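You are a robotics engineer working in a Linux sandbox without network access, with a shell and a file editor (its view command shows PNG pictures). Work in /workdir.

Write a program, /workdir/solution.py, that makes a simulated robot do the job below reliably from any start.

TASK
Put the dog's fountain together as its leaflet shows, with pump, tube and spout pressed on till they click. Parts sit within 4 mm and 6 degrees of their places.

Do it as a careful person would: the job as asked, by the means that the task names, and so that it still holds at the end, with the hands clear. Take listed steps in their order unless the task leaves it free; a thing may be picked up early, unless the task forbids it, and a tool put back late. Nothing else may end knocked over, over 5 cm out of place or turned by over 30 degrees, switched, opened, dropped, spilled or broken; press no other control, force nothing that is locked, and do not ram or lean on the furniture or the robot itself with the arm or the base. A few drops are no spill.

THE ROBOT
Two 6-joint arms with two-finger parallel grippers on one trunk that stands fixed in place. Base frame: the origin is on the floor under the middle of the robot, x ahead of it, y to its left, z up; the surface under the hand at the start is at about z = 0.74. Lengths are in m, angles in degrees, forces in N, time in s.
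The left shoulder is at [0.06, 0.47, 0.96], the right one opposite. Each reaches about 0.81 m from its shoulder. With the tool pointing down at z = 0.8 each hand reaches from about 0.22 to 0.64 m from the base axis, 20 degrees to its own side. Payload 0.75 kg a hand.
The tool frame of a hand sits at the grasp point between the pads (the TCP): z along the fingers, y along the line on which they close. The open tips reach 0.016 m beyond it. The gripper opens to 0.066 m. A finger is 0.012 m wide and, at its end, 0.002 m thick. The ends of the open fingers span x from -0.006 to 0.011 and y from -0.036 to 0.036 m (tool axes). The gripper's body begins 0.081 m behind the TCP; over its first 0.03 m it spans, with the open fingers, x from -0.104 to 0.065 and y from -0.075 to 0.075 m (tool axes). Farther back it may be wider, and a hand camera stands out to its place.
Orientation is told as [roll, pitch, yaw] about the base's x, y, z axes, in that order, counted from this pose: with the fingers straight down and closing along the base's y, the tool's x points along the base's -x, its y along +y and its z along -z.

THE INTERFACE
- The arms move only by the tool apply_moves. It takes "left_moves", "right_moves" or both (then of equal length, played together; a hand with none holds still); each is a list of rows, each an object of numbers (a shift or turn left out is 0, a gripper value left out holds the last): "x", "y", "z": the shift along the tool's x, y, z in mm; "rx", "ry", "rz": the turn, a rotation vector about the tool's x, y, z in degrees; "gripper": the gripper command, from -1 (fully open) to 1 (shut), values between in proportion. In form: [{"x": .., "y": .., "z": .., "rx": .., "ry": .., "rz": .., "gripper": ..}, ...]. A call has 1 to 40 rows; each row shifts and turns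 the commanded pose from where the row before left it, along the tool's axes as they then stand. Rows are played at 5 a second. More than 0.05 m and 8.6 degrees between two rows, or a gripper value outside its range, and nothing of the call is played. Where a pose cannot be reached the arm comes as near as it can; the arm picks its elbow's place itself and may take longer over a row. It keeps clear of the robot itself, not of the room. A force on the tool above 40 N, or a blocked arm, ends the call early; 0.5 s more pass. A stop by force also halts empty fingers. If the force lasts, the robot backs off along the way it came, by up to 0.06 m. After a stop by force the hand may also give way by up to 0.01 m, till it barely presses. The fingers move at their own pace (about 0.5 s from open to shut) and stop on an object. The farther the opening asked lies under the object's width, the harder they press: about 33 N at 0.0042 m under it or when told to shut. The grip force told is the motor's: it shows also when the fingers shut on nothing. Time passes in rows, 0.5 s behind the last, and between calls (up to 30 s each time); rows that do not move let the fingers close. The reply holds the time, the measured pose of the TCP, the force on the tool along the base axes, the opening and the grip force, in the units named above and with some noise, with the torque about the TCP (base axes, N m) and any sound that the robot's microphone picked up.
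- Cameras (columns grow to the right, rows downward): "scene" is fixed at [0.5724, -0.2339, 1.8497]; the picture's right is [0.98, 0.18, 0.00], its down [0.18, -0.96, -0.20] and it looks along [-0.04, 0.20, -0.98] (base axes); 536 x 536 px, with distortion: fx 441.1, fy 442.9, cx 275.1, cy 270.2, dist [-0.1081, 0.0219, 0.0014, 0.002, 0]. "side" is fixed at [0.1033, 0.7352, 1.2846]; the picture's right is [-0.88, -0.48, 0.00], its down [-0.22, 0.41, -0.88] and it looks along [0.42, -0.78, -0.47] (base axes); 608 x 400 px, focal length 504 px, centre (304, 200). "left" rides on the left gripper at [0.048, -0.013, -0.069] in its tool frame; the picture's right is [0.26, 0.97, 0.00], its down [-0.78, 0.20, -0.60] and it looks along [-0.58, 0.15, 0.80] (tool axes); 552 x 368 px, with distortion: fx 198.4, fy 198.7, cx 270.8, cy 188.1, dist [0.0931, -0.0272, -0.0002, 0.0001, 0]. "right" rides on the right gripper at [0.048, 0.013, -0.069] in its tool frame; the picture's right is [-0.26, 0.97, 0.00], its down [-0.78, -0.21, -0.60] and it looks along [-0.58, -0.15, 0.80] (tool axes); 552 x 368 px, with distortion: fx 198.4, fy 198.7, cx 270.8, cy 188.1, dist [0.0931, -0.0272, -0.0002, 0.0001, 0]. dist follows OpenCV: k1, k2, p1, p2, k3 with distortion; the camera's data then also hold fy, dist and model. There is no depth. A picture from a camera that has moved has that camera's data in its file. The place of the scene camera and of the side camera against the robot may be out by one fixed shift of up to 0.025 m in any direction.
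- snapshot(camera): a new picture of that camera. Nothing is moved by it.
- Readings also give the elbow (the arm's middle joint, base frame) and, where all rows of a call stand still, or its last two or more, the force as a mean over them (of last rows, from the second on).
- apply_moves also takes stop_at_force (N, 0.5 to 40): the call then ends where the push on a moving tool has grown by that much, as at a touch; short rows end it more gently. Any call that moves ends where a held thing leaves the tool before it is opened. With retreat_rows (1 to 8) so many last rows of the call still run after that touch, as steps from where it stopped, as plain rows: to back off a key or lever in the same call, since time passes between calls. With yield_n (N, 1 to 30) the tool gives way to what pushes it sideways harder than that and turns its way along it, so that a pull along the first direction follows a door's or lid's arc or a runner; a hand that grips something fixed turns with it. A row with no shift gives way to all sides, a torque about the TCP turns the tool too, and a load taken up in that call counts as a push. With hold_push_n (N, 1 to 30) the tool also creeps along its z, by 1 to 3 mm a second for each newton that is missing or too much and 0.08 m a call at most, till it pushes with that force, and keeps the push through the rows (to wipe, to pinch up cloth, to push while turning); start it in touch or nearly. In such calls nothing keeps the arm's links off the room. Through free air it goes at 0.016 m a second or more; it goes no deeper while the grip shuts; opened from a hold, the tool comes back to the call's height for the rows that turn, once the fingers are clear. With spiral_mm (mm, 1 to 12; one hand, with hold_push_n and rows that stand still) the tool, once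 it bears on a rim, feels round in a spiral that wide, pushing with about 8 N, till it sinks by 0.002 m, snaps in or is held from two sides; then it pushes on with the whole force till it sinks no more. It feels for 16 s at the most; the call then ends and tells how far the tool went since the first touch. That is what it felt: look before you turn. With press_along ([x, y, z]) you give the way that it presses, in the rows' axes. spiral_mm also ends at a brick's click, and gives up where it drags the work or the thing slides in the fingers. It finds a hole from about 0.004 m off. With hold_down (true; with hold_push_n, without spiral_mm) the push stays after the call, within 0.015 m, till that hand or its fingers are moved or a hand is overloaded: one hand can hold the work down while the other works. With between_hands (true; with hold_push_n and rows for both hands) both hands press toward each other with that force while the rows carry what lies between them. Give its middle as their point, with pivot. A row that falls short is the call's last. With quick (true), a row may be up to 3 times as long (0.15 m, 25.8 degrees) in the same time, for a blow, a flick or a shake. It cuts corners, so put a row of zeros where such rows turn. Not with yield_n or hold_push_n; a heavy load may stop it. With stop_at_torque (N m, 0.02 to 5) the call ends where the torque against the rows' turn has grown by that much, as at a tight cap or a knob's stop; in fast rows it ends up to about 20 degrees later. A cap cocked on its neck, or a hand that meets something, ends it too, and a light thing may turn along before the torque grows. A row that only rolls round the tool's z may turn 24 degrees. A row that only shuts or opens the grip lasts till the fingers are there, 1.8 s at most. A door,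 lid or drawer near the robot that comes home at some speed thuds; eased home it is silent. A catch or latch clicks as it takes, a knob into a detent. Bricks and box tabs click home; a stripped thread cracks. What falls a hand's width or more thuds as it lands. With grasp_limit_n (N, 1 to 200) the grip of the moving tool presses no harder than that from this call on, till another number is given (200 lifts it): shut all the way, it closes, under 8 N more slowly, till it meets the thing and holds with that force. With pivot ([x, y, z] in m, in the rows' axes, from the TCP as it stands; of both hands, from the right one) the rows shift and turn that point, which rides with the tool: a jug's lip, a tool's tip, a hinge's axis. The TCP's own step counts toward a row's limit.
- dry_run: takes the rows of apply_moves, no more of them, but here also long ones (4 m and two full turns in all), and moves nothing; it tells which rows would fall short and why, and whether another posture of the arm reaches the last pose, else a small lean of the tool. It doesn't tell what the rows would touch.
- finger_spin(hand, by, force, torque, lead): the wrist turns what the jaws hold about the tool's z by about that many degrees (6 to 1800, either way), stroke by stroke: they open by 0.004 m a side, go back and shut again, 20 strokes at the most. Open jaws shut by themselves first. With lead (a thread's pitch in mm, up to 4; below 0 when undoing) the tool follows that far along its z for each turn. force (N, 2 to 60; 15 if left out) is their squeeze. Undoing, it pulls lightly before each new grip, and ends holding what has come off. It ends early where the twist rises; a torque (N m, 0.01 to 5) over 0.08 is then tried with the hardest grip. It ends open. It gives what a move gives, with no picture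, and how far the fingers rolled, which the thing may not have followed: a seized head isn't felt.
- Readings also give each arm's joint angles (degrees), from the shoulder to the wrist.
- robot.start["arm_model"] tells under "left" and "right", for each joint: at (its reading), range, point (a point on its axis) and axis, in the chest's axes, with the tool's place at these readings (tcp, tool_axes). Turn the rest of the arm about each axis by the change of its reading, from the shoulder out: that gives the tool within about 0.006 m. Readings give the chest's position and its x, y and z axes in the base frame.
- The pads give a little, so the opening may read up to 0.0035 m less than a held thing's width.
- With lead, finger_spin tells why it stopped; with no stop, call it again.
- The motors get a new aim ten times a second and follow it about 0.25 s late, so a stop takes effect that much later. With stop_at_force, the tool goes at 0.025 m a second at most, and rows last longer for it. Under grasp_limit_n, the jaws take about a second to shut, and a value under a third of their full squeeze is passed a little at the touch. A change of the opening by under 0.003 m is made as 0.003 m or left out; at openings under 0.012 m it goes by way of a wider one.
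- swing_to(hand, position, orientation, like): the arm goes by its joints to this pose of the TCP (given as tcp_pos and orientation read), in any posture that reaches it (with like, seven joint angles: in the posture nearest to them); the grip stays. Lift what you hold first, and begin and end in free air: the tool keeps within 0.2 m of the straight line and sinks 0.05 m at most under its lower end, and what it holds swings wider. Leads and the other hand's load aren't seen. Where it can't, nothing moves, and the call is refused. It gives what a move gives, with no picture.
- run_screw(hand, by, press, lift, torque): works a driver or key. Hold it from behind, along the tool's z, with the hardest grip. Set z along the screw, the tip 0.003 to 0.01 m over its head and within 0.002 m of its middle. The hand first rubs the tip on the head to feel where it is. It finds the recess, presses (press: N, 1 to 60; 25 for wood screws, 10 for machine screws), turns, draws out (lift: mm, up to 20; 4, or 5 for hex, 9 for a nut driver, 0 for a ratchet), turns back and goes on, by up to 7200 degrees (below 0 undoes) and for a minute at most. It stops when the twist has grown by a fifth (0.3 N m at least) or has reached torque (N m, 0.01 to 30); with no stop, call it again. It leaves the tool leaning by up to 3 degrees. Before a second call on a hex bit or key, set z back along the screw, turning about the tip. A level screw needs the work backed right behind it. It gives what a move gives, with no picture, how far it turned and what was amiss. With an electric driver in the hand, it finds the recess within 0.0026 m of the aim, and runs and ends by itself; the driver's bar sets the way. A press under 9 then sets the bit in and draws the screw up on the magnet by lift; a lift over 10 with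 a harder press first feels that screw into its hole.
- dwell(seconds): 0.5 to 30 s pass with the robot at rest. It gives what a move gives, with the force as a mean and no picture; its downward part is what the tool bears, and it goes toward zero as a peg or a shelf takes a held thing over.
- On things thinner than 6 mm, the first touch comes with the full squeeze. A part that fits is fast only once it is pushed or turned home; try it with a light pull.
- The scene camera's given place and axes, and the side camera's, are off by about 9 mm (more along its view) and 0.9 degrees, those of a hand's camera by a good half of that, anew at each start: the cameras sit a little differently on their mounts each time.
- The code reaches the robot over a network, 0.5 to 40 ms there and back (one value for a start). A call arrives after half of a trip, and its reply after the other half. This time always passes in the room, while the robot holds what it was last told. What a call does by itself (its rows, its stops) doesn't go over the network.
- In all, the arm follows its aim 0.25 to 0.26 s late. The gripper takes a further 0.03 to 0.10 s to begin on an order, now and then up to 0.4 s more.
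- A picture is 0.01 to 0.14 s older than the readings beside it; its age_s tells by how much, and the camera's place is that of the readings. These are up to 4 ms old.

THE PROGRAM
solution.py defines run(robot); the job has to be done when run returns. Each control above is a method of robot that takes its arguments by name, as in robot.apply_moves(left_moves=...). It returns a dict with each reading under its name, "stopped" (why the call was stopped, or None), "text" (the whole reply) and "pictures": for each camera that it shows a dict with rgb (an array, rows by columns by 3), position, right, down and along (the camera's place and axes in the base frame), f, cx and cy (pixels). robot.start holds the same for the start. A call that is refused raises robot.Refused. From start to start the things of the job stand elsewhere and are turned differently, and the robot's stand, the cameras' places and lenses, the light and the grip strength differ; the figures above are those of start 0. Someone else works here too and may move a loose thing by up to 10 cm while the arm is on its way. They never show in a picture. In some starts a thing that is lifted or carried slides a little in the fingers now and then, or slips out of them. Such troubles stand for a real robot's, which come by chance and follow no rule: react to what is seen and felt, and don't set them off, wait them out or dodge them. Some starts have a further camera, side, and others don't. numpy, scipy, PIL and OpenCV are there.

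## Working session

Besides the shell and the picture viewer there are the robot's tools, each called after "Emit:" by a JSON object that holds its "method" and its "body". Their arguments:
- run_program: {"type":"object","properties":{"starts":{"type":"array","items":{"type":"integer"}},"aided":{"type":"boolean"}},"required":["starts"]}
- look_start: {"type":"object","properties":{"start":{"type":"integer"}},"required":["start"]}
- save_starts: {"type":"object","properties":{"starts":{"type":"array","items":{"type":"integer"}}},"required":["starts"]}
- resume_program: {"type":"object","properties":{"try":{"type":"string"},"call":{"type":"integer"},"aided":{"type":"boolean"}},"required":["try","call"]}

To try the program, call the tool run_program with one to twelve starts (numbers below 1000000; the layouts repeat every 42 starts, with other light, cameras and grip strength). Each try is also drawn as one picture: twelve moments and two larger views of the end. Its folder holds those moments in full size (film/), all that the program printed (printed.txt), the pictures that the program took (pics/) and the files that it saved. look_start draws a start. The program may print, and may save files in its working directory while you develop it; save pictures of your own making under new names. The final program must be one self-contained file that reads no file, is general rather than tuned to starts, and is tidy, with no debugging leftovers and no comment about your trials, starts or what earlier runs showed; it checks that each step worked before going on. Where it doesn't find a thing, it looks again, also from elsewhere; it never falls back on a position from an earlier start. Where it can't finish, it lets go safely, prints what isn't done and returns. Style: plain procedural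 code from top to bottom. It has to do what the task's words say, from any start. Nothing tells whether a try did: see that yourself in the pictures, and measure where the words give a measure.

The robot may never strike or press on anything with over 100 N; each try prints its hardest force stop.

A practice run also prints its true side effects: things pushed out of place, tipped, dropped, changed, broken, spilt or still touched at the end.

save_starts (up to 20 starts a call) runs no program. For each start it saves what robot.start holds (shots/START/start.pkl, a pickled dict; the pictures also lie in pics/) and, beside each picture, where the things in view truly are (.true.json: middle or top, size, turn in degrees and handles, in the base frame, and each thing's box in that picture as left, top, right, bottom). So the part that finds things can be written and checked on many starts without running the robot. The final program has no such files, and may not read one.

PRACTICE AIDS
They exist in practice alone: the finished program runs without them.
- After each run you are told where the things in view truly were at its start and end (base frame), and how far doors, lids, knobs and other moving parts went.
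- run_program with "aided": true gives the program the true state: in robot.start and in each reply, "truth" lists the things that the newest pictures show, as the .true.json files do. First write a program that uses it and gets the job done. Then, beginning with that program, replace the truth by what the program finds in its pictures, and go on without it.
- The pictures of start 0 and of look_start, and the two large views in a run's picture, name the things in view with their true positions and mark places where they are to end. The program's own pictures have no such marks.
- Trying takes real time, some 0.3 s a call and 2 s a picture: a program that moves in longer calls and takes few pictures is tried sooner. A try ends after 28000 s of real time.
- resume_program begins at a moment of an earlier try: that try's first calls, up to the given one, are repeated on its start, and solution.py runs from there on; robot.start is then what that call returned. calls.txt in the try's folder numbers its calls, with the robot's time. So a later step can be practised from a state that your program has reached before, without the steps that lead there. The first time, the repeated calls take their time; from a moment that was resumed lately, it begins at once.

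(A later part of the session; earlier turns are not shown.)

```bash
cd /workdir/work; cat src/p0_head.py src/p1_arm.py src/p2_shapes.py
```

```text
"""Puts the dog's fountain together: pump, foam ring, tube, tray, two filters, plate and spout.

Lengths are in metres and angles in radians. A pose is a 4 x 4 matrix in the base frame.
"""
from itertools import chain
from types import SimpleNamespace

import cv2
import numpy as np
from scipy.linalg import block_diag

DEG = np.pi / 180
MM = 0.001
HANDS = ("left", "right")

# All that the program knows; run() fills it in.
world = SimpleNamespace()


class Trouble(Exception):
    """A step did not work out."""


# ---------------------------------------------------------------- geometry

def turn(vector):
    return cv2.Rodrigues(np.array(vector, float))[0]


def turn_vector(matrix):
    return cv2.Rodrigues(np.ascontiguousarray(matrix))[0].ravel()


def about_x(angle):
    c, s = np.cos(angle), np.sin(angle)
    return np.array([[1, 0, 0], [0, c, -s], [0, s, c]])


def about_y(angle):
    c, s = np.cos(angle), np.sin(angle)
    return np.array([[c, 0, s], [0, 1, 0], [-s, 0, c]])


def about_z(angle):
    c, s = np.cos(angle), np.sin(angle)
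    return np.array([[c, -s, 0], [s, c, 0], [0, 0, 1]])


def pose_of(position, axes=None):
    pose = np.eye(4)
    pose[:3, 3] = position
    if axes is not None:
        pose[:3, :3] = axes
    return pose


def inverse(pose):
    return pose_of(-pose[:3, :3].T @ pose[:3, 3], pose[:3, :3].T)


def apply(pose, points):
    return np.asarray(points) @ pose[:3, :3].T + pose[:3, 3]


def shifted(pose, shift):
    moved = pose.copy()
    moved[..., :3, 3] += shift
    return moved


def raised(pose, height):
    return shifted(pose, [0, 0, height])


def unit(vectors):
    return vectors / (np.linalg.norm(vectors, axis=-1, keepdims=True) + 1e-12)


def wrap(angle, period=2 * np.pi):
    return (angle + period / 2) % period - period / 2


def yaw_of(pose):
    return np.arctan2(pose[1, 0], pose[0, 0])


def tilt_of(pose):
    return np.arccos(np.clip(pose[2, 2], -1, 1))


def pose_from(step):
    """The pose of a small step: three shifts and a rotation vector."""
    return pose_of(step[:3], turn(step[3:]))


def step_from(pose):
    return np.r_[pose[:3, 3], turn_vector(pose[:3, :3])]


def adjoint(pose):
    """Carries a small step from the frame that the pose describes into the frame that it is given in."""
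    x, y, z = pose[:3, 3]
    matrix = np.zeros((6, 6))
    matrix[:3, :3] = matrix[3:, 3:] = pose[:3, :3]
    matrix[:3, 3:] = np.array([[0, -z, y], [z, 0, -x], [-y, x, 0]]) @ pose[:3, :3]
    return matrix


def squared(axes):
    """The rotation nearest to a matrix."""
    left, _, right = np.linalg.svd(axes)
    return left @ right


def between(first, second, share):
    swing = turn_vector(second[:3, :3] @ first[:3, :3].T)
    return pose_of(first[:3, 3] + share * (second[:3, 3] - first[:3, 3]), turn(share * swing) @ first[:3, :3])


def gap_between(first, second):
    """Distance and angle from one pose to another."""
    cosine = (np.sum(first[:3, :3] * second[:3, :3]) - 1) / 2
    return np.linalg.norm(first[:3, 3] - second[:3, 3]), np.arccos(np.clip(cosine, -1, 1))

# ---------------------------------------------------------------- the arms

SHOULDER = {"left": np.array([0.06, 0.47, 0.96]), "right": np.array([0.06, -0.47, 0.96])}
UPPER_ARM, FOREARM, HAND_LENGTH = 0.3058, 0.300, 0.1997
REACH = 0.594                                        # from shoulder to wrist, with the elbow still bent
STIFFNESS = np.array([43, 265, 227, 10.4, 37, 10.4])  # of the joints, N m per radian
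POINTING_DOWN = np.diag([-1.0, 1.0, -1.0])
OPEN = 0.066
TIP = 0.016                                          # the fingertips reach this far beyond the TCP
FINGERTIPS = np.array([2 * MM, 0, TIP])
PINCH = np.array([2, 0, 8]) * MM                     # the middle of the fingertips' faces, in the tool's frame


def links(hand, q):
    """The tool's pose at the joint angles q, with the axis of each joint and a point on it."""
    waist = about_z(q[0])
    fore = waist @ about_y(q[1] + q[2])
    rolled = fore @ about_z(q[3])
    axes = rolled @ about_y(q[4]) @ about_z(q[5])
    elbow = SHOULDER[hand] + UPPER_ARM * (waist @ about_y(q[1]))[:, 2]
    wrist = elbow + FOREARM * fore[:, 2]
    joint_axes = np.array([waist[:, 2], waist[:, 1], waist[:, 1], fore[:, 2], rolled[:, 1], axes[:, 2]])
    points = np.array([SHOULDER[hand], SHOULDER[hand], elbow, wrist, wrist, wrist])
    return pose_of(wrist + HAND_LENGTH * axes[:, 2], axes), joint_axes, points


def wrist_at(hand, pose):
    """From the shoulder to the wrist; this and the next functions also take whole arrays of poses."""
    return pose[..., :3, 3] - HAND_LENGTH * pose[..., :3, 2] - SHOULDER[hand]


def solve_joints(hand, pose):
    x, y, z = np.moveaxis(wrist_at(hand, pose), -1, 0)
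    elbow = np.arccos(np.clip((x * x + y * y + z * z - UPPER_ARM ** 2 - FOREARM ** 2) / (2 * UPPER_ARM * FOREARM), -1, 1))
    waist = np.arctan2(y, x)
    shoulder = np.arctan2(np.hypot(x, y), z) - np.arctan2(FOREARM * np.sin(elbow), UPPER_ARM + FOREARM * np.cos(elbow))
    x, y, z = np.moveaxis(pose[..., :3, :3], (-2, -1), (0, 1))
    x, y = x * np.cos(waist) + y * np.sin(waist), y * np.cos(waist) - x * np.sin(waist)
    x, z = x * np.cos(shoulder + elbow) - z * np.sin(shoulder + elbow), z * np.cos(shoulder + elbow) + x * np.sin(shoulder + elbow)
    return np.stack([waist, shoulder, elbow, np.arctan2(y[2], x[2]), np.arccos(np.clip(z[2], -1, 1)), np.arctan2(z[1], -z[0])], axis=-1)


def joints_for(hand, pose):
    """The joint readings at which the tool truly has this pose."""
    error = world.arms[hand].error
    return solve_joints(hand, shifted(pose, -error[6:9])) - error[:6]


def stretch(hand, pose):
    """The distance from the shoulder to the wrist that a pose asks for, as the arm reads it."""
    error = world.arms[hand].error
    beyond = np.linalg.norm(wrist_at(hand, pose) - error[6:9], axis=-1) - UPPER_ARM - FOREARM
    elbow = joints_for(hand, pose)[..., 2]
    return np.sqrt(UPPER_ARM ** 2 + FOREARM ** 2 + 2 * UPPER_ARM * FOREARM * np.cos(elbow)) + np.maximum(beyond, 0)


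def reachable(hand, pose, slack=0.0):
    _, shoulder, _, roll, pitch, spin = np.moveaxis(joints_for(hand, pose) / DEG, -1, 0)
    length = stretch(hand, pose)
    beyond = np.max([shoulder - 77.5, abs(roll) - 80, 14 - pitch, pitch - 120, abs(spin) - 160], axis=0)
    return (0.24 - slack < length) & (length < REACH + slack) & (beyond < 500 * slack)


def tool_pose(hand, q=None):
    """Where the tool truly is, given what has been learnt of the arm's errors."""
    arm = world.arms[hand]
    return shifted(links(hand, (arm.q if q is None else q) + arm.error[:6])[0], arm.error[6:9])


def jacobian(hand, q, point):
    """Shift and turn of a point that rides with the tool, per radian of each joint."""
    error = world.arms[hand].error
    _, axes, points = links(hand, q + error[:6])
    return np.hstack([np.cross(axes, point - error[6:9] - points), axes]).T


def within_reach(hand, pose):
    """The pose, drawn toward the shoulder as far as needed."""
    inward = -unit(wrist_at(hand, pose) * [1, 1, 0])
    for _ in range(4):
        pose = shifted(pose, inward * max(0, stretch(hand, pose) - REACH))
    return pose


def bearing(hand, point):
    return np.arctan2(point[1] - SHOULDER[hand][1], point[0] - SHOULDER[hand][0])


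def hand_axes(heading, lean=0.0):
    """Tool axes with the jaws closing level and across the heading, the fingers leaning along it."""
    return about_z(heading) @ about_y(-lean) @ POINTING_DOWN


def listen(reply):
    world.clicks += any(line.startswith("heard") and ("snap" in line or "click" in line) for line in reply["text"].splitlines())


def take_readings(reply):
    for hand, arm in world.arms.items():
        roll, pitch, yaw = np.array(reply[hand + "_orientation"]) * DEG
        axes = about_z(yaw) @ about_y(pitch) @ about_x(roll) @ POINTING_DOWN
        arm.q = solve_joints(hand, pose_of(reply[hand + "_tcp_pos"], axes))
        arm.angles = reply[hand + "_joint angles"]
        arm.width, arm.squeeze = reply[hand + "_gripper_width"], reply[hand + "_grip_force"]
        arm.force = np.array(reply.get(hand + "_mean force", reply[hand + "_wrist_force"]))
    listen(reply)


def leads(hand, q):
    """How far the command has to lead each joint when it turns backward (row 0) or forward (row 1)."""
    upper, fore = np.sin(q[1]), np.sin(q[1] + q[2])
    return world.arms[hand].trim + DEG * np.array([
        [-0.25, -0.25 - 1.55 * upper - 0.76 * fore, -1.15, -0.08, -0.1, -0.3],
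        [0.2, 0.1 - 0.62 * upper - 0.1 * fore, -0.12, 0.08, 0.1, 0.3]])


def play(hand, commands, rest=0):
    """Send joint commands as rows of apply_moves."""
    arm = world.arms[hand]
    poses, width = [links(hand, arm.command)[0]], arm.width
    for command in commands:
        first, goal = poses[-1], links(hand, command)[0]
        distance, angle = gap_between(first, goal)
        count = int(max(distance / 0.048, angle / (8.3 * DEG))) + 1
        poses += [between(first, goal, (i + 1) / count) for i in range(count)]
    steps = [step_from(inverse(first) @ second) / np.repeat([MM, DEG], 3) for first, second in zip(poses, poses[1:])]
    rows = [dict(zip(("x", "y", "z", "rx", "ry", "rz"), step.tolist())) for step in steps] + [{}] * rest
    for first in range(0, len(rows), 40):
        reply = world.robot.apply_moves(**{hand + "_moves": rows[first:first + 40]})
        take_readings(reply)
        if reply["stopped"]:
            arm.command, arm.adrift = arm.q.copy(), True
            if "left the tool" in reply["stopped"] and abs(arm.width - width) < 3 * MM:
                # The jaws have not shut, so the part may only have crept; the next picture will tell.
                nearest = np.argmin([np.abs(command - arm.q).sum() for command in commands])
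                return play(hand, commands[nearest:], rest)
            if "measured" not in reply["stopped"]:
                anchor(hand)
            raise Trouble(f"the {hand} arm {reply['stopped']}")
    arm.command = np.array(commands[-1])


def anchor(hand):
    """Swing to where the arm is, in free air; its command, which a stop sets adrift, is then known exactly."""
    arm = world.arms[hand]
    command = arm.q + leads(hand, arm.q).mean(0)
    pose = links(hand, command)[0]
    axes = pose[:3, :3] @ POINTING_DOWN
    angles = np.array([np.arctan2(axes[2, 1], axes[2, 2]), -np.arcsin(axes[2, 0]), yaw_of(axes)]) / DEG
    arm.adrift = False
    take_readings(world.robot.swing_to(hand=hand, position=pose[:3, 3].tolist(), orientation=angles.tolist(),
                                       like=list(arm.angles)))
    arm.command = command


def follow(hand, poses, rest=0):
    """Go through poses, with each joint's command leading by its friction and sag."""
    arm = world.arms[hand]
    commands, last = [], arm.q
    for pose in poses:
        q = joints_for(hand, pose)
        moving = np.abs(q - last) > 0.12 * DEG
        arm.forward = np.where(moving, q > last, arm.forward)
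        last = np.where(moving, q, last)
        lead = leads(hand, q)
        commands.append(q + np.where(arm.forward, lead[1], lead[0]))
    play(hand, commands, rest)


def straight(first, second, step=0.03):
    distance, angle = gap_between(first, second)
    count = int(max(distance / step, angle / (6 * DEG))) + 1
    return [between(first, second, (i + 1) / count) for i in range(count)]


def glide(hand, goal, step=0.03):
    follow(hand, [within_reach(hand, pose) for pose in straight(tool_pose(hand), goal, step)])


def nudge(hand, goal, point, lift=True, free=True):
    """One fine correction of a point on the tool. The wrist has little friction and does the sideways
    part; the shoulder does the height; waist and elbow rest."""
    arm = world.arms[hand]
    now = tool_pose(hand)
    miss = apply(goal, point) - apply(now, point)
    twist = turn_vector(goal[:3, :3] @ now[:3, :3].T)[2]
    rates = jacobian(hand, arm.q, apply(now, point))
    used, rows = ([1, 3, 4, 5], [0, 1, 2, 5]) if lift else ([3, 4, 5], [0, 1, 5])
    wanted = arm.q.copy()
    wanted[used] += np.linalg.solve(rates[rows][:, used], np.r_[miss, 0, 0, twist][rows])
    lead = leads(hand, arm.q)
    command = wanted + lead.mean(0)
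    if lift:
        arm.forward[1] = wanted[1] > arm.q[1]
        command[1] = wanted[1] + lead[int(arm.forward[1]), 1]
    # The robot ignores very small changes of its aim; a short roll to and fro makes it take them.
    play(hand, [command + [0, 0, 0, 0, 0, 1.3 * DEG], command])
    if free:
        off = np.clip(wanted - arm.q, -0.6 * DEG, 0.6 * DEG)
        arm.trim += off * [0.5, 0, 0.5, 0.2, 0.2, 0.2]
        arm.trim[int(arm.forward[1]), 1] += 0.4 * off[1] * lift
        arm.trim = np.clip(arm.trim, -DEG, DEG)


def settle(hand, goal, point, across, height=1.5 * MM, twist=2 * DEG):
    """Correct until a point on the tool is where the goal has it."""
    arm = world.arms[hand]
    for attempt in range(12):
        now = tool_pose(hand)
        miss = apply(goal, point) - apply(now, point)
        off = joints_for(hand, goal) - arm.q
        if attempt < 3 and max(abs(off[0]) / 0.4, abs(off[2]) / 0.8) > DEG:
            follow(hand, [goal])
            off = np.clip(joints_for(hand, goal) - arm.q, -DEG, DEG)
            arm.trim[arm.forward[:3].astype(int), [0, 1, 2]] += 0.5 * off[:3]
        elif np.hypot(miss[0], miss[1]) > across or abs(miss[2]) > height or abs(yaw_of(goal @ inverse(now))) > twist:
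            nudge(hand, goal, point, lift=abs(miss[2]) > 0.7 * height)
        else:
            return True
    return False


def sink(hand, goal, point, floor):
    """Go down over the goal in short steps, to the height `floor` above it or till something bears the hand.
    Returns the height at which it came to rest."""
    def height():
        return (apply(tool_pose(hand), point) - apply(goal, point))[2]

    stalls = 0
    while (before := height()) > floor + 1.5 * MM and stalls < (3 if before > 2 * MM else 1):
        step = min(before - floor, 7 * MM) if stalls == 0 else (3 + 3.5 * stalls) * MM
        nudge(hand, raised(goal, before - step), point, free=False)
        stalls = 0 if before - height() > min(step / 3, 1.5 * MM) else stalls + 1
    return height()


def bear_down(hand, goal, point, force, rest=1):
    """Push straight down through a point on the tool, wherever its height has come to be."""
    arm = world.arms[hand]
    now = apply(tool_pose(hand), point)
    q = joints_for(hand, raised(goal, now[2] - apply(goal, point)[2]))
    q[[0, 2]] = arm.q[[0, 2]]
    rates = jacobian(hand, q, apply(tool_pose(hand, q), point))
    miss = np.r_[apply(goal, point)[:2], now[2]] - apply(tool_pose(hand, q), point)
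    q[[1, 3, 4]] += np.linalg.solve(rates[:3, [1, 3, 4]], miss)
    lead = leads(hand, q)
    command = q + lead.mean(0) - force * rates[2] / STIFFNESS
    command[1] += (lead[1, 1] - lead[0, 1]) / 2
    play(hand, [command], rest)


def set_jaws(hand, width, **limit):
    arm = world.arms[hand]
    q, command, row = arm.q, arm.command, {"gripper": float(np.clip(1 - 2 * width / OPEN, -1, 1))}
    reply = world.robot.apply_moves(**{hand + "_moves": [row]}, **limit)
    take_readings(reply)
    if reply["stopped"]:
        arm.command, arm.adrift = q, True
        play(hand, [command])
# ---------------------------------------------------------------- the shapes of the parts

CELL, RIM = 0.25 * MM, 45 * MM                       # grid and margin of the distance tables
ANY, DARK, BLUE, INDIGO = np.array([[0, 0, 0], [1, 0, 0], [0, 1, 0], [0, 0.8, 0.7]])


def lathe(profile, core=(0, 0), at=(0, 0)):
    """A profile swept round a rectangle, or round a point if the core is left out; all in mm.

    The profile lists radius and height, outward along the foot and back along the top. Letters mark the
    corners that show in pictures: o as the outline, in the part's own tone; s as an outline in any tone;
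    w as the edge of a darker wall; h as the edge of a darker middle. A single corner is a mere marking.
    """
    corners = [item.split() for item in profile.split(",")]
    radius, height = np.array([corner[:2] for corner in corners], float).T * MM
    core = np.array(core) * MM
    count = int(np.clip(radius.max() / (2.5 * MM), 2, 9))
    bases, angles = [], []
    for quarter, signs in enumerate(([1, 1], [-1, 1], [-1, -1], [1, -1])):
        first, last = core * signs, core * [-signs[1], signs[0]]
        length = int(min(np.linalg.norm(last - first) / (6.5 * MM), 24))
        bases += [first] * count + [first + (last - first) * (i + 0.5) / length for i in range(length)]
        angles += [quarter + (i + 0.5) / count for i in range(count)] + [quarter + 1] * length
    angles = np.array(angles) * np.pi / 2
    body = SimpleNamespace(radius=radius, height=height, core=core, at=np.array(at) * MM, table=None,
                           marks=["".join(corner[2:]) for corner in corners],
                           bases=np.c_[np.array(bases) + np.array(at) * MM, 0 * angles],
                           outward=np.c_[np.cos(angles), np.sin(angles), 0 * angles])
    if len(corners) > 1:
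        solid = np.zeros((int((height.max() + 2 * RIM) / CELL), int((radius.max() + 2 * RIM) / CELL)), np.uint8)
        polygon = (np.c_[np.where(radius > 0, radius, -RIM), height] + RIM) / CELL
        cv2.fillPoly(solid, [np.round(polygon).astype(np.int32)], 1)
        body.table = CELL * (cv2.distanceTransform(1 - solid, cv2.DIST_L2, 5) - cv2.distanceTransform(solid, cv2.DIST_L2, 5))
    return body


def shape(tone, *bodies):
    """A part, with its origin in the middle of its foot."""
    main = bodies[0]
    return SimpleNamespace(tone=tone, bodies=bodies, core=main.core, radius=main.radius.max(), round=not main.core.any(),
                           hull=np.concatenate(main.bases + main.radius.max() * main.outward + np.array([[[0, 0, 0]], [[0, 0, main.height.max()]]])),
                           flesh=main.bases + main.radius.mean() * main.outward + [0, 0, main.height.mean()],
                           half=main.core + main.radius.max(), height=max(body.height.max() for body in bodies))


SHAPES = {
    "basin": shape(BLUE, lathe("0 0, 13 0.5, 16.3 3, 16.6 73.3 ow, 15.7 74.6 o, 13.6 75, 12.6 74 w, 12.6 6, 0 6", (88.3, 58.3)),
                   lathe("20.4 6 w, 24.6 6 w, 24.3 10 w, 21.5 9.3 w"),
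                   lathe("0 38, 1 38, 1 46, 0 46", (6, 40), (94, 0)), lathe("0 38, 1 38, 1 46, 0 46", (6, 40), (-94, 0))),
    "pump": shape(DARK, lathe("0 0, 19.9 0.6 o, 19.9 27.8 o, 18.1 29.7 o, 5.3 30 sw, 5.2 39 s, 4.3 39.7 s, 0 40")),
    "ring": shape(INDIGO, lathe("20.8 1.5 o, 22 0, 26.5 0 o, 28.8 1.7 o, 28.8 19.8 o, 26.5 22 o, 22 22, 20.8 20.4 ow")),
    "tube": shape(ANY, lathe("5.7 0 h, 8 0 o, 8 76 ow, 5.7 75.6 h")),
    "tray": shape(ANY, lathe("0 0, 11 0, 10.9 17.9 ow, 8.5 17.8 w, 8.5 4.4, 0 4.4", (87, 57)),
                  lathe("9.4 4.4, 15 4.7 w, 14.6 23.9 w, 9.4 23.9 h"),
                  *[lathe("27.5 4.4, 30 4.4, 29.9 7.6 w, 27.8 7 w", at=(x, 0)) for x in (-56, 56)],
                  *[lathe("1.5 4.8 h", (0, 14.5), (x + 7 * i, 0)) for x in (-56, 56) for i in range(-2, 3)]),
    "filter": shape(DARK, lathe("0 0, 25.9 0.5 o, 26 14.1 o, 0 14.4"), lathe("21.9 15.2 h")),
    "plate": shape(ANY, lathe("0 0, 9 0, 9 7, 16.2 6.9 o, 16.5 9.9 o, 0 10", (89.6, 59.6)),
                   lathe("10 10, 15.9 10.1 sw, 15.7 24.6 sw, 9.8 24.5 h"),
                   *[lathe("2.5 10 h", at=(x, 18 * i)) for x in (-85, 85) for i in range(-2, 3)]),
    "cap": shape(BLUE, lathe("8.3 0, 12.6 0 o, 12.6 10.3 o, 20.6 10.3 o, 20.9 20 o, 19.3 21.8 o, 12 25.3 o, 4 26.6 o, 0 26.6, 0 10, 8.3 10"),
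                 lathe("3.4 26.7 h")),
    "board": shape(-BLUE, lathe("0 -10, 1 -10 o, 1 0 o, 0 0", (164, 429))),
    "corners": shape(ANY, lathe("0 0, 6 0, 6 1, 0 1", (101, 71)),      # of the basin, given a wider berth
                     *[lathe("0 0, 6 0, 6 75, 0 75", at=(x, y)) for x in (-101, 101) for y in (-71, 71)]),
    "peg": shape(ANY, lathe("0 0, 5.5 0, 5.5 8, 0 8")),
}
SHAPES["ring"].flesh[:, 2] = 0.018                   # round the pump, only its top shows its colour


def distance_to(kind, points):
    """From points in a part's own frame to its surface; below zero inside."""
    nearest = np.full(points.shape[:-1], RIM)
    for body in SHAPES[kind].bodies:
        if body.table is not None:
            radius = np.hypot(np.maximum(np.abs(points[..., 0] - body.at[0]) - body.core[0], 0),
                              np.maximum(np.abs(points[..., 1] - body.at[1]) - body.core[1], 0))
            rows = np.clip((points[..., 2] + RIM) / CELL + 0.5, 0, body.table.shape[0] - 1).astype(int)
            columns = np.minimum((radius + RIM) / CELL + 0.5, body.table.shape[1] - 1).astype(int)
            nearest = np.minimum(nearest, body.table[rows, columns])
    return nearest


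def lying(kind, point, tilt, heading):
    """The pose of a round part that leans toward a heading, with its middle over a point on the floor."""
    form, axes = SHAPES[kind], about_z(heading) @ about_y(tilt)
    lowest = min(np.min(body.height * np.cos(tilt) - body.radius * np.sin(tilt)) for body in form.bodies)
    return pose_of(point - np.r_[axes[:2, 2] * form.height / 2, lowest], axes)


def beyond_footprint(kind, pose, points):
    """How far points lie outside of an upright part, seen from above."""
    form = SHAPES[kind]
    over = np.abs((points[..., :2] - pose[:2, 3]) @ about_z(yaw_of(pose))[:2, :2]) - form.core
    return np.linalg.norm(np.maximum(over, 0), axis=-1) + np.minimum(over.max(-1), 0) - form.radius


def blocked(kind, points, eye, margin):
    """Which of the points a part hides from the eye, all in its own frame."""
    form = SHAPES[kind]
    rays = eye - points + 1e-9
    bounds = (np.array([np.r_[-form.half, 0] - margin, np.r_[form.half, form.height] + margin])[:, None] - points) / rays
    first, last = np.maximum(bounds.min(0).max(1), 0), np.minimum(bounds.max(0).min(1), 1)
    hidden = first < last
    if hidden.any():
        count = int(((last - first) * np.linalg.norm(rays, axis=1))[hidden].max() / (1.6 * MM)) + 2
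        shares = np.linspace(first[hidden], last[hidden], count)[..., None]
        hidden[hidden] = distance_to(kind, points[hidden] + shares * rays[hidden]).min(0) < margin
    return hidden


def edge_samples(points, tangents, sides, tone):
    """Rows of: a point, the edge's direction there, the side away from the tone, the tone."""
    return np.stack(np.broadcast_arrays(points, tangents, sides, tone), axis=1)


def edges_of(kind, eye):
    """Samples of the edges that a part shows to an eye, in its own frame."""
    form, up, samples = SHAPES[kind], np.array([0, 0, 1.0]), []
    for body in form.bodies:
        points = body.bases + body.radius[:, None, None] * body.outward + body.height[:, None, None] * up
        tangents = np.cross(up, body.outward)
        slopes = unit(np.c_[np.roll(body.height, -1) - body.height, body.radius - np.roll(body.radius, -1)])
        normals = slopes[:, :1, None] * body.outward + slopes[:, 1:, None] * up
        facing = np.sum(normals * unit(eye - points), axis=2)
        for i, marks in enumerate(body.marks):
            wall = i if abs(slopes[i, 0]) > abs(slopes[i - 1, 0]) else i - 1
            tone = form.tone if "o" in marks else ANY
            if "o" in marks or "s" in marks:
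                samples.append(edge_samples(points[i], tangents, normals[i] + normals[i - 1], tone)[facing[i] * facing[i - 1] < 0])
            if "w" in marks:
                away = points[i] - points[(i + 1) % len(points) if wall == i else wall]
                samples.append(edge_samples(points[i], tangents, unit(away), DARK)[facing[wall] > 0.25])
            if "h" in marks and (slopes[i, 1] + slopes[i - 1, 1] < 0) == (eye[2] < body.height[i]):
                samples.append(edge_samples(points[i], tangents, body.outward, DARK))
            if ("o" in marks or "s" in marks) and body.marks[(i + 1) % len(points)] and slopes[i, 0] > 0.1:
                # Where a side wall turns away from the eye.
                for j in np.flatnonzero(facing[i] * np.roll(facing[i], 1) < 0):
                    share = facing[i, j] / (facing[i, j] - facing[i, j - 1])
                    outward = unit(body.outward[j] * (1 - share) + body.outward[j - 1] * share)
                    first, last = body.bases[j] + body.radius[i:i + 2, None] * outward + body.height[i:i + 2, None] * up
                    count = int(np.linalg.norm(last - first) / (3.5 * MM)) + 1
                    line = first + (last - first) * (np.arange(count)[:, None] + 0.5) / count
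                    samples.append(edge_samples(line, unit(last - first), slopes[i, 0] * outward + slopes[i, 1] * up, tone))
    samples = np.concatenate(samples)
    return samples[~blocked(kind, samples[:, 0], eye, -0.6 * MM)]


# Cross sections of a finger in mm: z, x from and to, y from and to (counted from the face of its tip).
FINGER = np.array([(16, -3.3, 7.8, 0, 2), (-13, -11, 11, 1.9, 17), (-38, -18, 21, 3.5, 27.5), (-50, -22, 27, 4, 28),
                   (-62, -23, 26, 4.5, 27), (-76, -23, 22, 5, 26)]) * MM


def finger_corners(width):
    """By finger, cross section and corner, in the tool's frame."""
    z, x0, x1, y0, y1 = FINGER.T
    corners = np.array([[x0, y0, z], [x1, y0, z], [x1, y1, z], [x0, y1, z]]).transpose(2, 0, 1) + [0, width / 2, 0]
    return np.array([corners, corners * [1, -1, 1]])


def finger_edges(width):
    """Samples of the fingers' outline as their own camera sees it."""
    samples = []
    for corners, sign in zip(finger_corners(width), (1, -1)):
        for first, last, side, count in ((corners[0, 2], corners[1, 2], (1, sign, 0), 14), (corners[0, 0], corners[0, 1], (0, -sign, 0), 8),
                                         (corners[0, 0], corners[2, 0], (0, -sign, 0), 14)):
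            line = first + (last - first) * np.linspace(0.1, 0.9, count)[:, None]
            samples.append(edge_samples(line, unit(last - first), np.array(side, float), DARK))
    return np.concatenate(samples)
```

```bash
cd /workdir/work; cat src/p9_act.py
```

```text
# ---------------------------------------------------------------- handling


def approach(hand, name, grasp):
    """Bring the open jaws down round a thing, looking on the way. Returns the tool's pose in the thing's frame."""
    take_turn(hand)
    set_jaws(hand, opening_for(name))
    planned = place_of(name) @ grasp
    above = corners_of(name)[:, 2].max() - apply(planned, PINCH)[2] + 0.014
    travel(hand, raised(planned, above + 0.025))
    for height in (above + 0.025, above):
        if not look(hand, name) or gap_between(place_of(name) @ grasp, planned)[0] > 0.02:
            world.parts[name].seen = False
            raise Trouble(f"the {name} is not where it was")
        goal = place_of(name) @ grasp
        if height > above:
            glide(hand, raised(goal, above), 0.01)
        settle(hand, raised(goal, above), PINCH, 1.5 * MM, 4 * MM)
    if sink(hand, goal, PINCH, 2 * MM) > 5 * MM:
        world.shunned.append(goal)
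        raise Trouble(f"the fingers do not get down round the {name}")
    settle(hand, goal, PINCH, 0.9 * MM, 1.2 * MM)


def is_held(hand, name):
    """The opening tells; as the jaws stop short on the foam, there the squeeze or the picture has to."""
    if name == "ring":
        return world.arms[hand].squeeze > 0.4 or world.parts[name].seen
    return abs(world.arms[hand].width + 1.2 * MM - FITTINGS[kind_of(name)].width) < 3 * MM


def pick_up(hand, name, grasp):
    fitting = FITTINGS[kind_of(name)]
    approach(hand, name, grasp)
    if name == "ring":
        # The foam is only nipped; the jaws take a while to come to rest on it.
        set_jaws(hand, 0.05, grasp_limit_n=1.5)
        take_readings(world.robot.dwell(seconds=2.5))
    else:
        set_jaws(hand, 0, grasp_limit_n=200)
    if not is_held(hand, name):
        set_jaws(hand, opening_for(name))
        world.parts[name].seen = False
        world.shunned.append(tool_pose(hand))
        raise Trouble(f"the fingers did not get hold of the {name}")
    held = inverse(tool_pose(hand)) @ place_of(name)
    held = shifted(held, [0, -apply(held, [0, 0, fitting.grip])[1], 0])
    world.source = place_of(name)
    new_stay(name, held, CREEP, hand)
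    glide(hand, raised(tool_pose(hand), 0.02), 0.005)
    rise(hand)
    check_hold(hand, name, np.r_[np.array([0.6, 0.4, 2.5]) * MM, np.array([1.5, 3, 3]) * DEG])


def check_hold(hand, name, deviation=CREEP):
    """Look at the part in a hand, and make sure that it is still there."""
    loosen(world.parts[name], deviation)
    look(hand, name)
    if not is_held(hand, name):
        raise Trouble(f"the {name} has slipped in the fingers")


def look_at_fountain(hand):
    """Take the fountain's place afresh, as this hand sees it from where it is."""
    loosen(world.parts["basin"], doubt(1.5, 1, 1, 0.7))
    if name := held_by(hand):
        loosen(world.parts[name], CREEP)
    look(hand, *filter(None, [name]), fountain_top())
    if not world.parts["basin"].seen:
        raise Trouble("the basin is not where it was")


def let_go(hand, name):
    """Open the jaws and draw the hand straight up."""
    pose = place_of(name)
    set_jaws(hand, opening_for(name))
    glide(hand, raised(tool_pose(hand), SHAPES[kind_of(name)].height * (name != "basin") / 2 + 0.04), 0.01)
    return pose


def set_down(hand, name, spots=()):
    """Put the part in a hand down on the board: at one of these poses, or else wherever that can be done."""
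    plans = (plan_release(hand, name, choice) for choice in chain([spots], askew_places(name), [[world.source]]))
    if not (plan := next(filter(None, plans), None)):
        raise Trouble(f"there is no room to set the {name} down")
    travel(hand, raised(plan.target @ inverse(world.parts[name].pose), 0.03))
    loosen(world.parts[name], CREEP)
    look(hand, name)
    goal, foot = plan.target @ inverse(world.parts[name].pose), world.parts[name].pose[:3, 3]
    sink(hand, goal, foot, -4 * MM)
    bear_down(hand, goal, foot, 0)
    loosen(new_stay(name, let_go(hand, name), SHIFTS[0]), SHIFTS[0])
    look(hand, name)


def shift_basin(plan):
    """Pinch the basin's wall, lift that side a little and slide it over the board."""
    hand = plan.hand
    approach(hand, "basin", plan.grasp)
    set_jaws(hand, 0, grasp_limit_n=200)
    if not 1.5 * MM < world.arms[hand].width < 9 * MM:
        raise Trouble("the fingers did not get hold of the basin")
    goal = plan.target @ inverse(place_of("basin")) @ tool_pose(hand)
    glide(hand, raised(tool_pose(hand), 0.012), 0.004)
    glide(hand, raised(goal, 0.012), 0.01)
    lead = np.zeros(3)
    for _ in range(2):
        lead += (goal[:3, 3] - tool_pose(hand)[:3, 3]) * [0.9, 0.9, 0]
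        follow(hand, [shifted(raised(goal, 0.012), lead)])
    glide(hand, raised(tool_pose(hand), goal[2, 3] - tool_pose(hand)[2, 3]), 0.004)
    new_stay("basin", resting("basin", tool_pose(hand) @ inverse(goal) @ plan.target)[0], doubt(8, 0.3, 0.2, 5))
    let_go(hand, "basin")
    look(hand, "basin")


def aim(name, seat):
    """The tool's pose that brings the held part to its seat, in line with what it goes onto."""
    mate = FITTINGS[kind_of(name)].mate
    pose = place_of("basin") @ seat
    if mate != "basin":
        top = [seat[0, 3], 0, SHAPES[mate].height]
        off = apply(place_of(mate), top) - apply(place_of("basin") @ FITTINGS[mate].seats[0], top)
        pose = shifted(pose, off * [1, 1, 0])
    return pose @ inverse(world.parts[name].pose)


def feed_in(hand, name, seat, offset):
    """Line the held part up above each opening and lower it. Returns how high above its seat it came to rest."""
    fitting, large = FITTINGS[kind_of(name)], not SHAPES[kind_of(name)].round
    for number, entry in enumerate(fitting.entries):
        if number == 0:
            glide(hand, raised(aim(name, seat), entry + 9 * MM), 0.01)
            check_hold(hand, name)
            goal, foot = shifted(aim(name, seat), offset), world.parts[name].pose[:3, 3]
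        elif (height := sink(hand, goal, foot, entry + 7 * MM)) > entry + 10 * MM:
            return height
        settle(hand, raised(goal, entry + 5 * MM), foot, 1.5 * MM if number else 0.5 * MM, 2 * MM, (0.4 if large else 3) * DEG)
    return twist_on(hand, goal, foot, entry) if name == "ring" else sink(hand, goal, foot, -4 * MM)


def twist_on(hand, goal, foot, entry):
    """The nipped ring is too narrow for the pump: let it round out at the mouth, and twist it down in loose jaws."""
    sink(hand, goal, foot, entry - 1.5 * MM)
    settle(hand, raised(goal, entry - MM), foot, MM, 2.5 * MM, 5 * DEG)
    set_jaws(hand, 0.0545, grasp_limit_n=200)
    take_readings(world.robot.dwell(seconds=1))
    for height, twist in ((19, 8), (14, -8), (9, 8), (6, 0)):
        axes = about_z(twist * DEG) @ goal[:3, :3]
        nudge(hand, pose_of(apply(goal, foot) + [0, 0, height * MM] - axes @ foot, axes), foot, free=False)
    return 0


def press_home(hand, name, seat, clicks):
    """Push harder and harder till the click."""
    goal, foot = aim(name, seat), world.parts[name].pose[:3, 3]
    goal = shifted(goal, (apply(tool_pose(hand), foot) - apply(goal, foot)) * [1, 1, 0])
    for force in range(9, 40, 3):
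        if world.clicks > clicks:
            break
        bear_down(hand, goal, foot, force)
    return world.clicks > clicks


def insert(hand, name, seat):
    """Put the part in a hand into its seat."""
    fitting, clicks = FITTINGS[kind_of(name)], world.clicks
    travel(hand, raised(aim(name, seat), max(fitting.entries[0] + 0.025, 0.06)))
    if SHAPES[kind_of(name)].round:
        look_at_fountain(hand)
    for step in range(8):
        offset = about_z(step * 137 * DEG) @ [np.sqrt(step) * MM, 0, 0]
        if feed_in(hand, name, seat, offset) < np.clip(0.6 * fitting.entries[-1], 2.5 * MM, 6 * MM):
            break
    else:
        raise Trouble(f"the {name} does not go in")
    clicked = fitting.clicks and press_home(hand, name, seat, clicks)
    if name != "ring":
        bear_down(hand, tool_pose(hand) if fitting.clicks else aim(name, seat), world.parts[name].pose[:3, 3], 0)
    if fitting.clicks and not clicked:
        raise Trouble(f"the {name} does not click")
    let_go(hand, name)
    confirm(hand, name, seat)


def off_seat(pose, seat):
    """How far a part is beside and above its seat, both given in the basin's frame."""
    off = apply(pose, [0, 0, 0.01]) - apply(seat, [0, 0, 0.01])
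    return np.hypot(off[0], off[1]), abs(off[2])


def confirm(hand, name, seat):
    """Count a part as fitted if it has clicked or is seen to sit in its seat; else it is loose again."""
    seat = pose_of(seat[:3, 3])
    if FITTINGS[kind_of(name)].clicks:
        new_stay(name, seat, doubt(0.3, 0.5, 0.5, 0.1), "basin")
    else:
        loosen(world.parts["basin"], doubt(2, 1, 1, 1))
        if name == "ring":
            free_ring(hand)
        new_stay(name, seat, doubt(2, 3, 3, 2), "basin")
        if not (look(hand, name) or look_at(hand, name)):
            del world.parts[name]
            raise Trouble(f"the {name} is not in its seat")
        stay = world.parts[name]
        if max(off_seat(stay.pose, seat)) > 3.4 * MM or tilt_of(stay.pose) > 6 * DEG:
            new_stay(name, place_of(name), doubt(2, 2, 3, 2)).seen = True
            raise Trouble(f"the {name} does not sit right")
        stay.guess, stay.weight = seat, np.diag(doubt(1.2, 1, 0.5, 1) ** -2)
        solve()
    world.done.append(name)


def free_ring(hand):
    """As long as the ring is seen to be wedged on the pump, stroke it level with the shut fingers."""
    for _ in range(4):
        if not look_for_wedge(hand):
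            return
        if not (poses := plan_stroke(hand)):
            break
        set_jaws(hand, 0, grasp_limit_n=200)
        travel(hand, raised(poses[0], 0.025))
        settle(hand, raised(poses[0], 0.012), FINGERTIPS, 1.2 * MM, 3 * MM, 5 * DEG)
        for pose in poses:
            nudge(hand, pose, FINGERTIPS, free=False)
        glide(hand, raised(tool_pose(hand), 0.055), 0.01)
        set_jaws(hand, OPEN)
    raise Trouble("the ring is wedged on the pump")


# ---------------------------------------------------------------- the job

def fetch(name):
    """Take a part in the hand that can fit it, or else do what makes that possible."""
    fitting, place = FITTINGS[kind_of(name)], place_of(name)
    if name in ("pump", "ring", "tube", "tray") and not any(map(over_basin, loose_parts()[1:])):
        coming = ORDER[ORDER.index(name):3 if name != "tray" else None]
        if plan := plan_shift(coming, 1.5 if name in ("pump", "tray") else 5):
            return shift_basin(plan)
    plan = plan_fitting(name, place)
    moved, relay = name, None
    if tilt_of(place) > (35 if plan else 10) * DEG:
        relay = plan_righting(name)
    elif plan is None or plan.cost > 6 + fitting.relay:
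        relay = plan_relay(name, plan.cost if plan else np.inf)
        if not (plan or relay):
            moved, relay = plan_clearing()
    if relay:
        pick_up(relay.hand, moved, relay.grasp)
        return set_down(relay.hand, moved, [relay.target])
    if plan is None:
        raise Trouble(f"there is no way to bring the {name} to its seat")
    if not SHAPES[kind_of(name)].round and not over_basin(name):
        # The part will hide the basin, so look at that first from where the hand will then be.
        take_turn(plan.hand)
        tools = np.array([plan.target @ pose_of(0, about_z(yaw)) @ plan.grasp for yaw in (0, np.pi)])
        travel(plan.hand, raised(tools[np.argmin(effort(plan.hand, tools))], fitting.entries[0] + 0.02))
        look_at_fountain(plan.hand)
    pick_up(plan.hand, name, plan.grasp)


def over_basin(name):
    return beyond_footprint("basin", place_of("basin"), place_of(name)[:3, 3]) < 0


def advance(name):
    """One move on the way to having this part in its place."""
    if "peg" not in world.parts:
        get_bearings()
    survey()
    pose = inverse(place_of("basin")) @ place_of(name)
    for seat in free_seats(name):
        beside, above = off_seat(pose, seat)
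        seated = max(beside, above) < 3 * MM and tilt_of(pose) < 5 * DEG and not FITTINGS[kind_of(name)].clicks
        if seated or name == "ring" and beside < 0.025:
            look_at(hand := nearest_hand(place_of(name)[:3, 3]), name, distance=0.16)
            return confirm(hand, name, seat)
    fetch(name)
    if (hand := world.parts[name].base) in HANDS:
        if plan := plan_release(hand, name, [place_of("basin") @ seat for seat in free_seats(name)]):
            return insert(hand, name, inverse(place_of("basin")) @ plan.target)
        world.shunned.append(world.source @ inverse(world.parts[name].pose))
        raise Trouble(f"the {name} cannot be fitted as it is held")


def regroup():
    """After a mishap: put down what a hand still holds, and lift both hands clear."""
    for hand, arm in world.arms.items():
        if (name := held_by(hand)) and (arm.width < 1.5 * MM or name == "ring" and not is_held(hand, name)):
            del world.parts[name]
        if name := held_by(hand):
            set_down(hand, name)
        elif arm.width < 0.01:
            set_jaws(hand, opening_for("basin"))
        rise(hand)
        set_jaws(hand, OPEN)


def attempt(step, *arguments):
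    try:
        step(*arguments)
    except (Trouble, world.robot.Refused) as trouble:
        print(f"Trouble: {trouble}.")
        return False
    return True


def build():
    for name in ORDER[len(world.done):]:
        for _ in range(10):
            if name not in world.done and not attempt(advance, name) and not any(attempt(regroup) for _ in range(3)):
                break
        if name not in world.done:
            break
    for hand in HANDS:
        attempt(set_jaws, hand, OPEN)
        attempt(park, hand)
    left = [name for name in ORDER if name not in world.done]
    print(f"Not fitted: {', '.join(left)}." if left else "The fountain is put together.")


def run(robot):
    world.robot = robot
    start_knowledge(robot.start)
    build()
```

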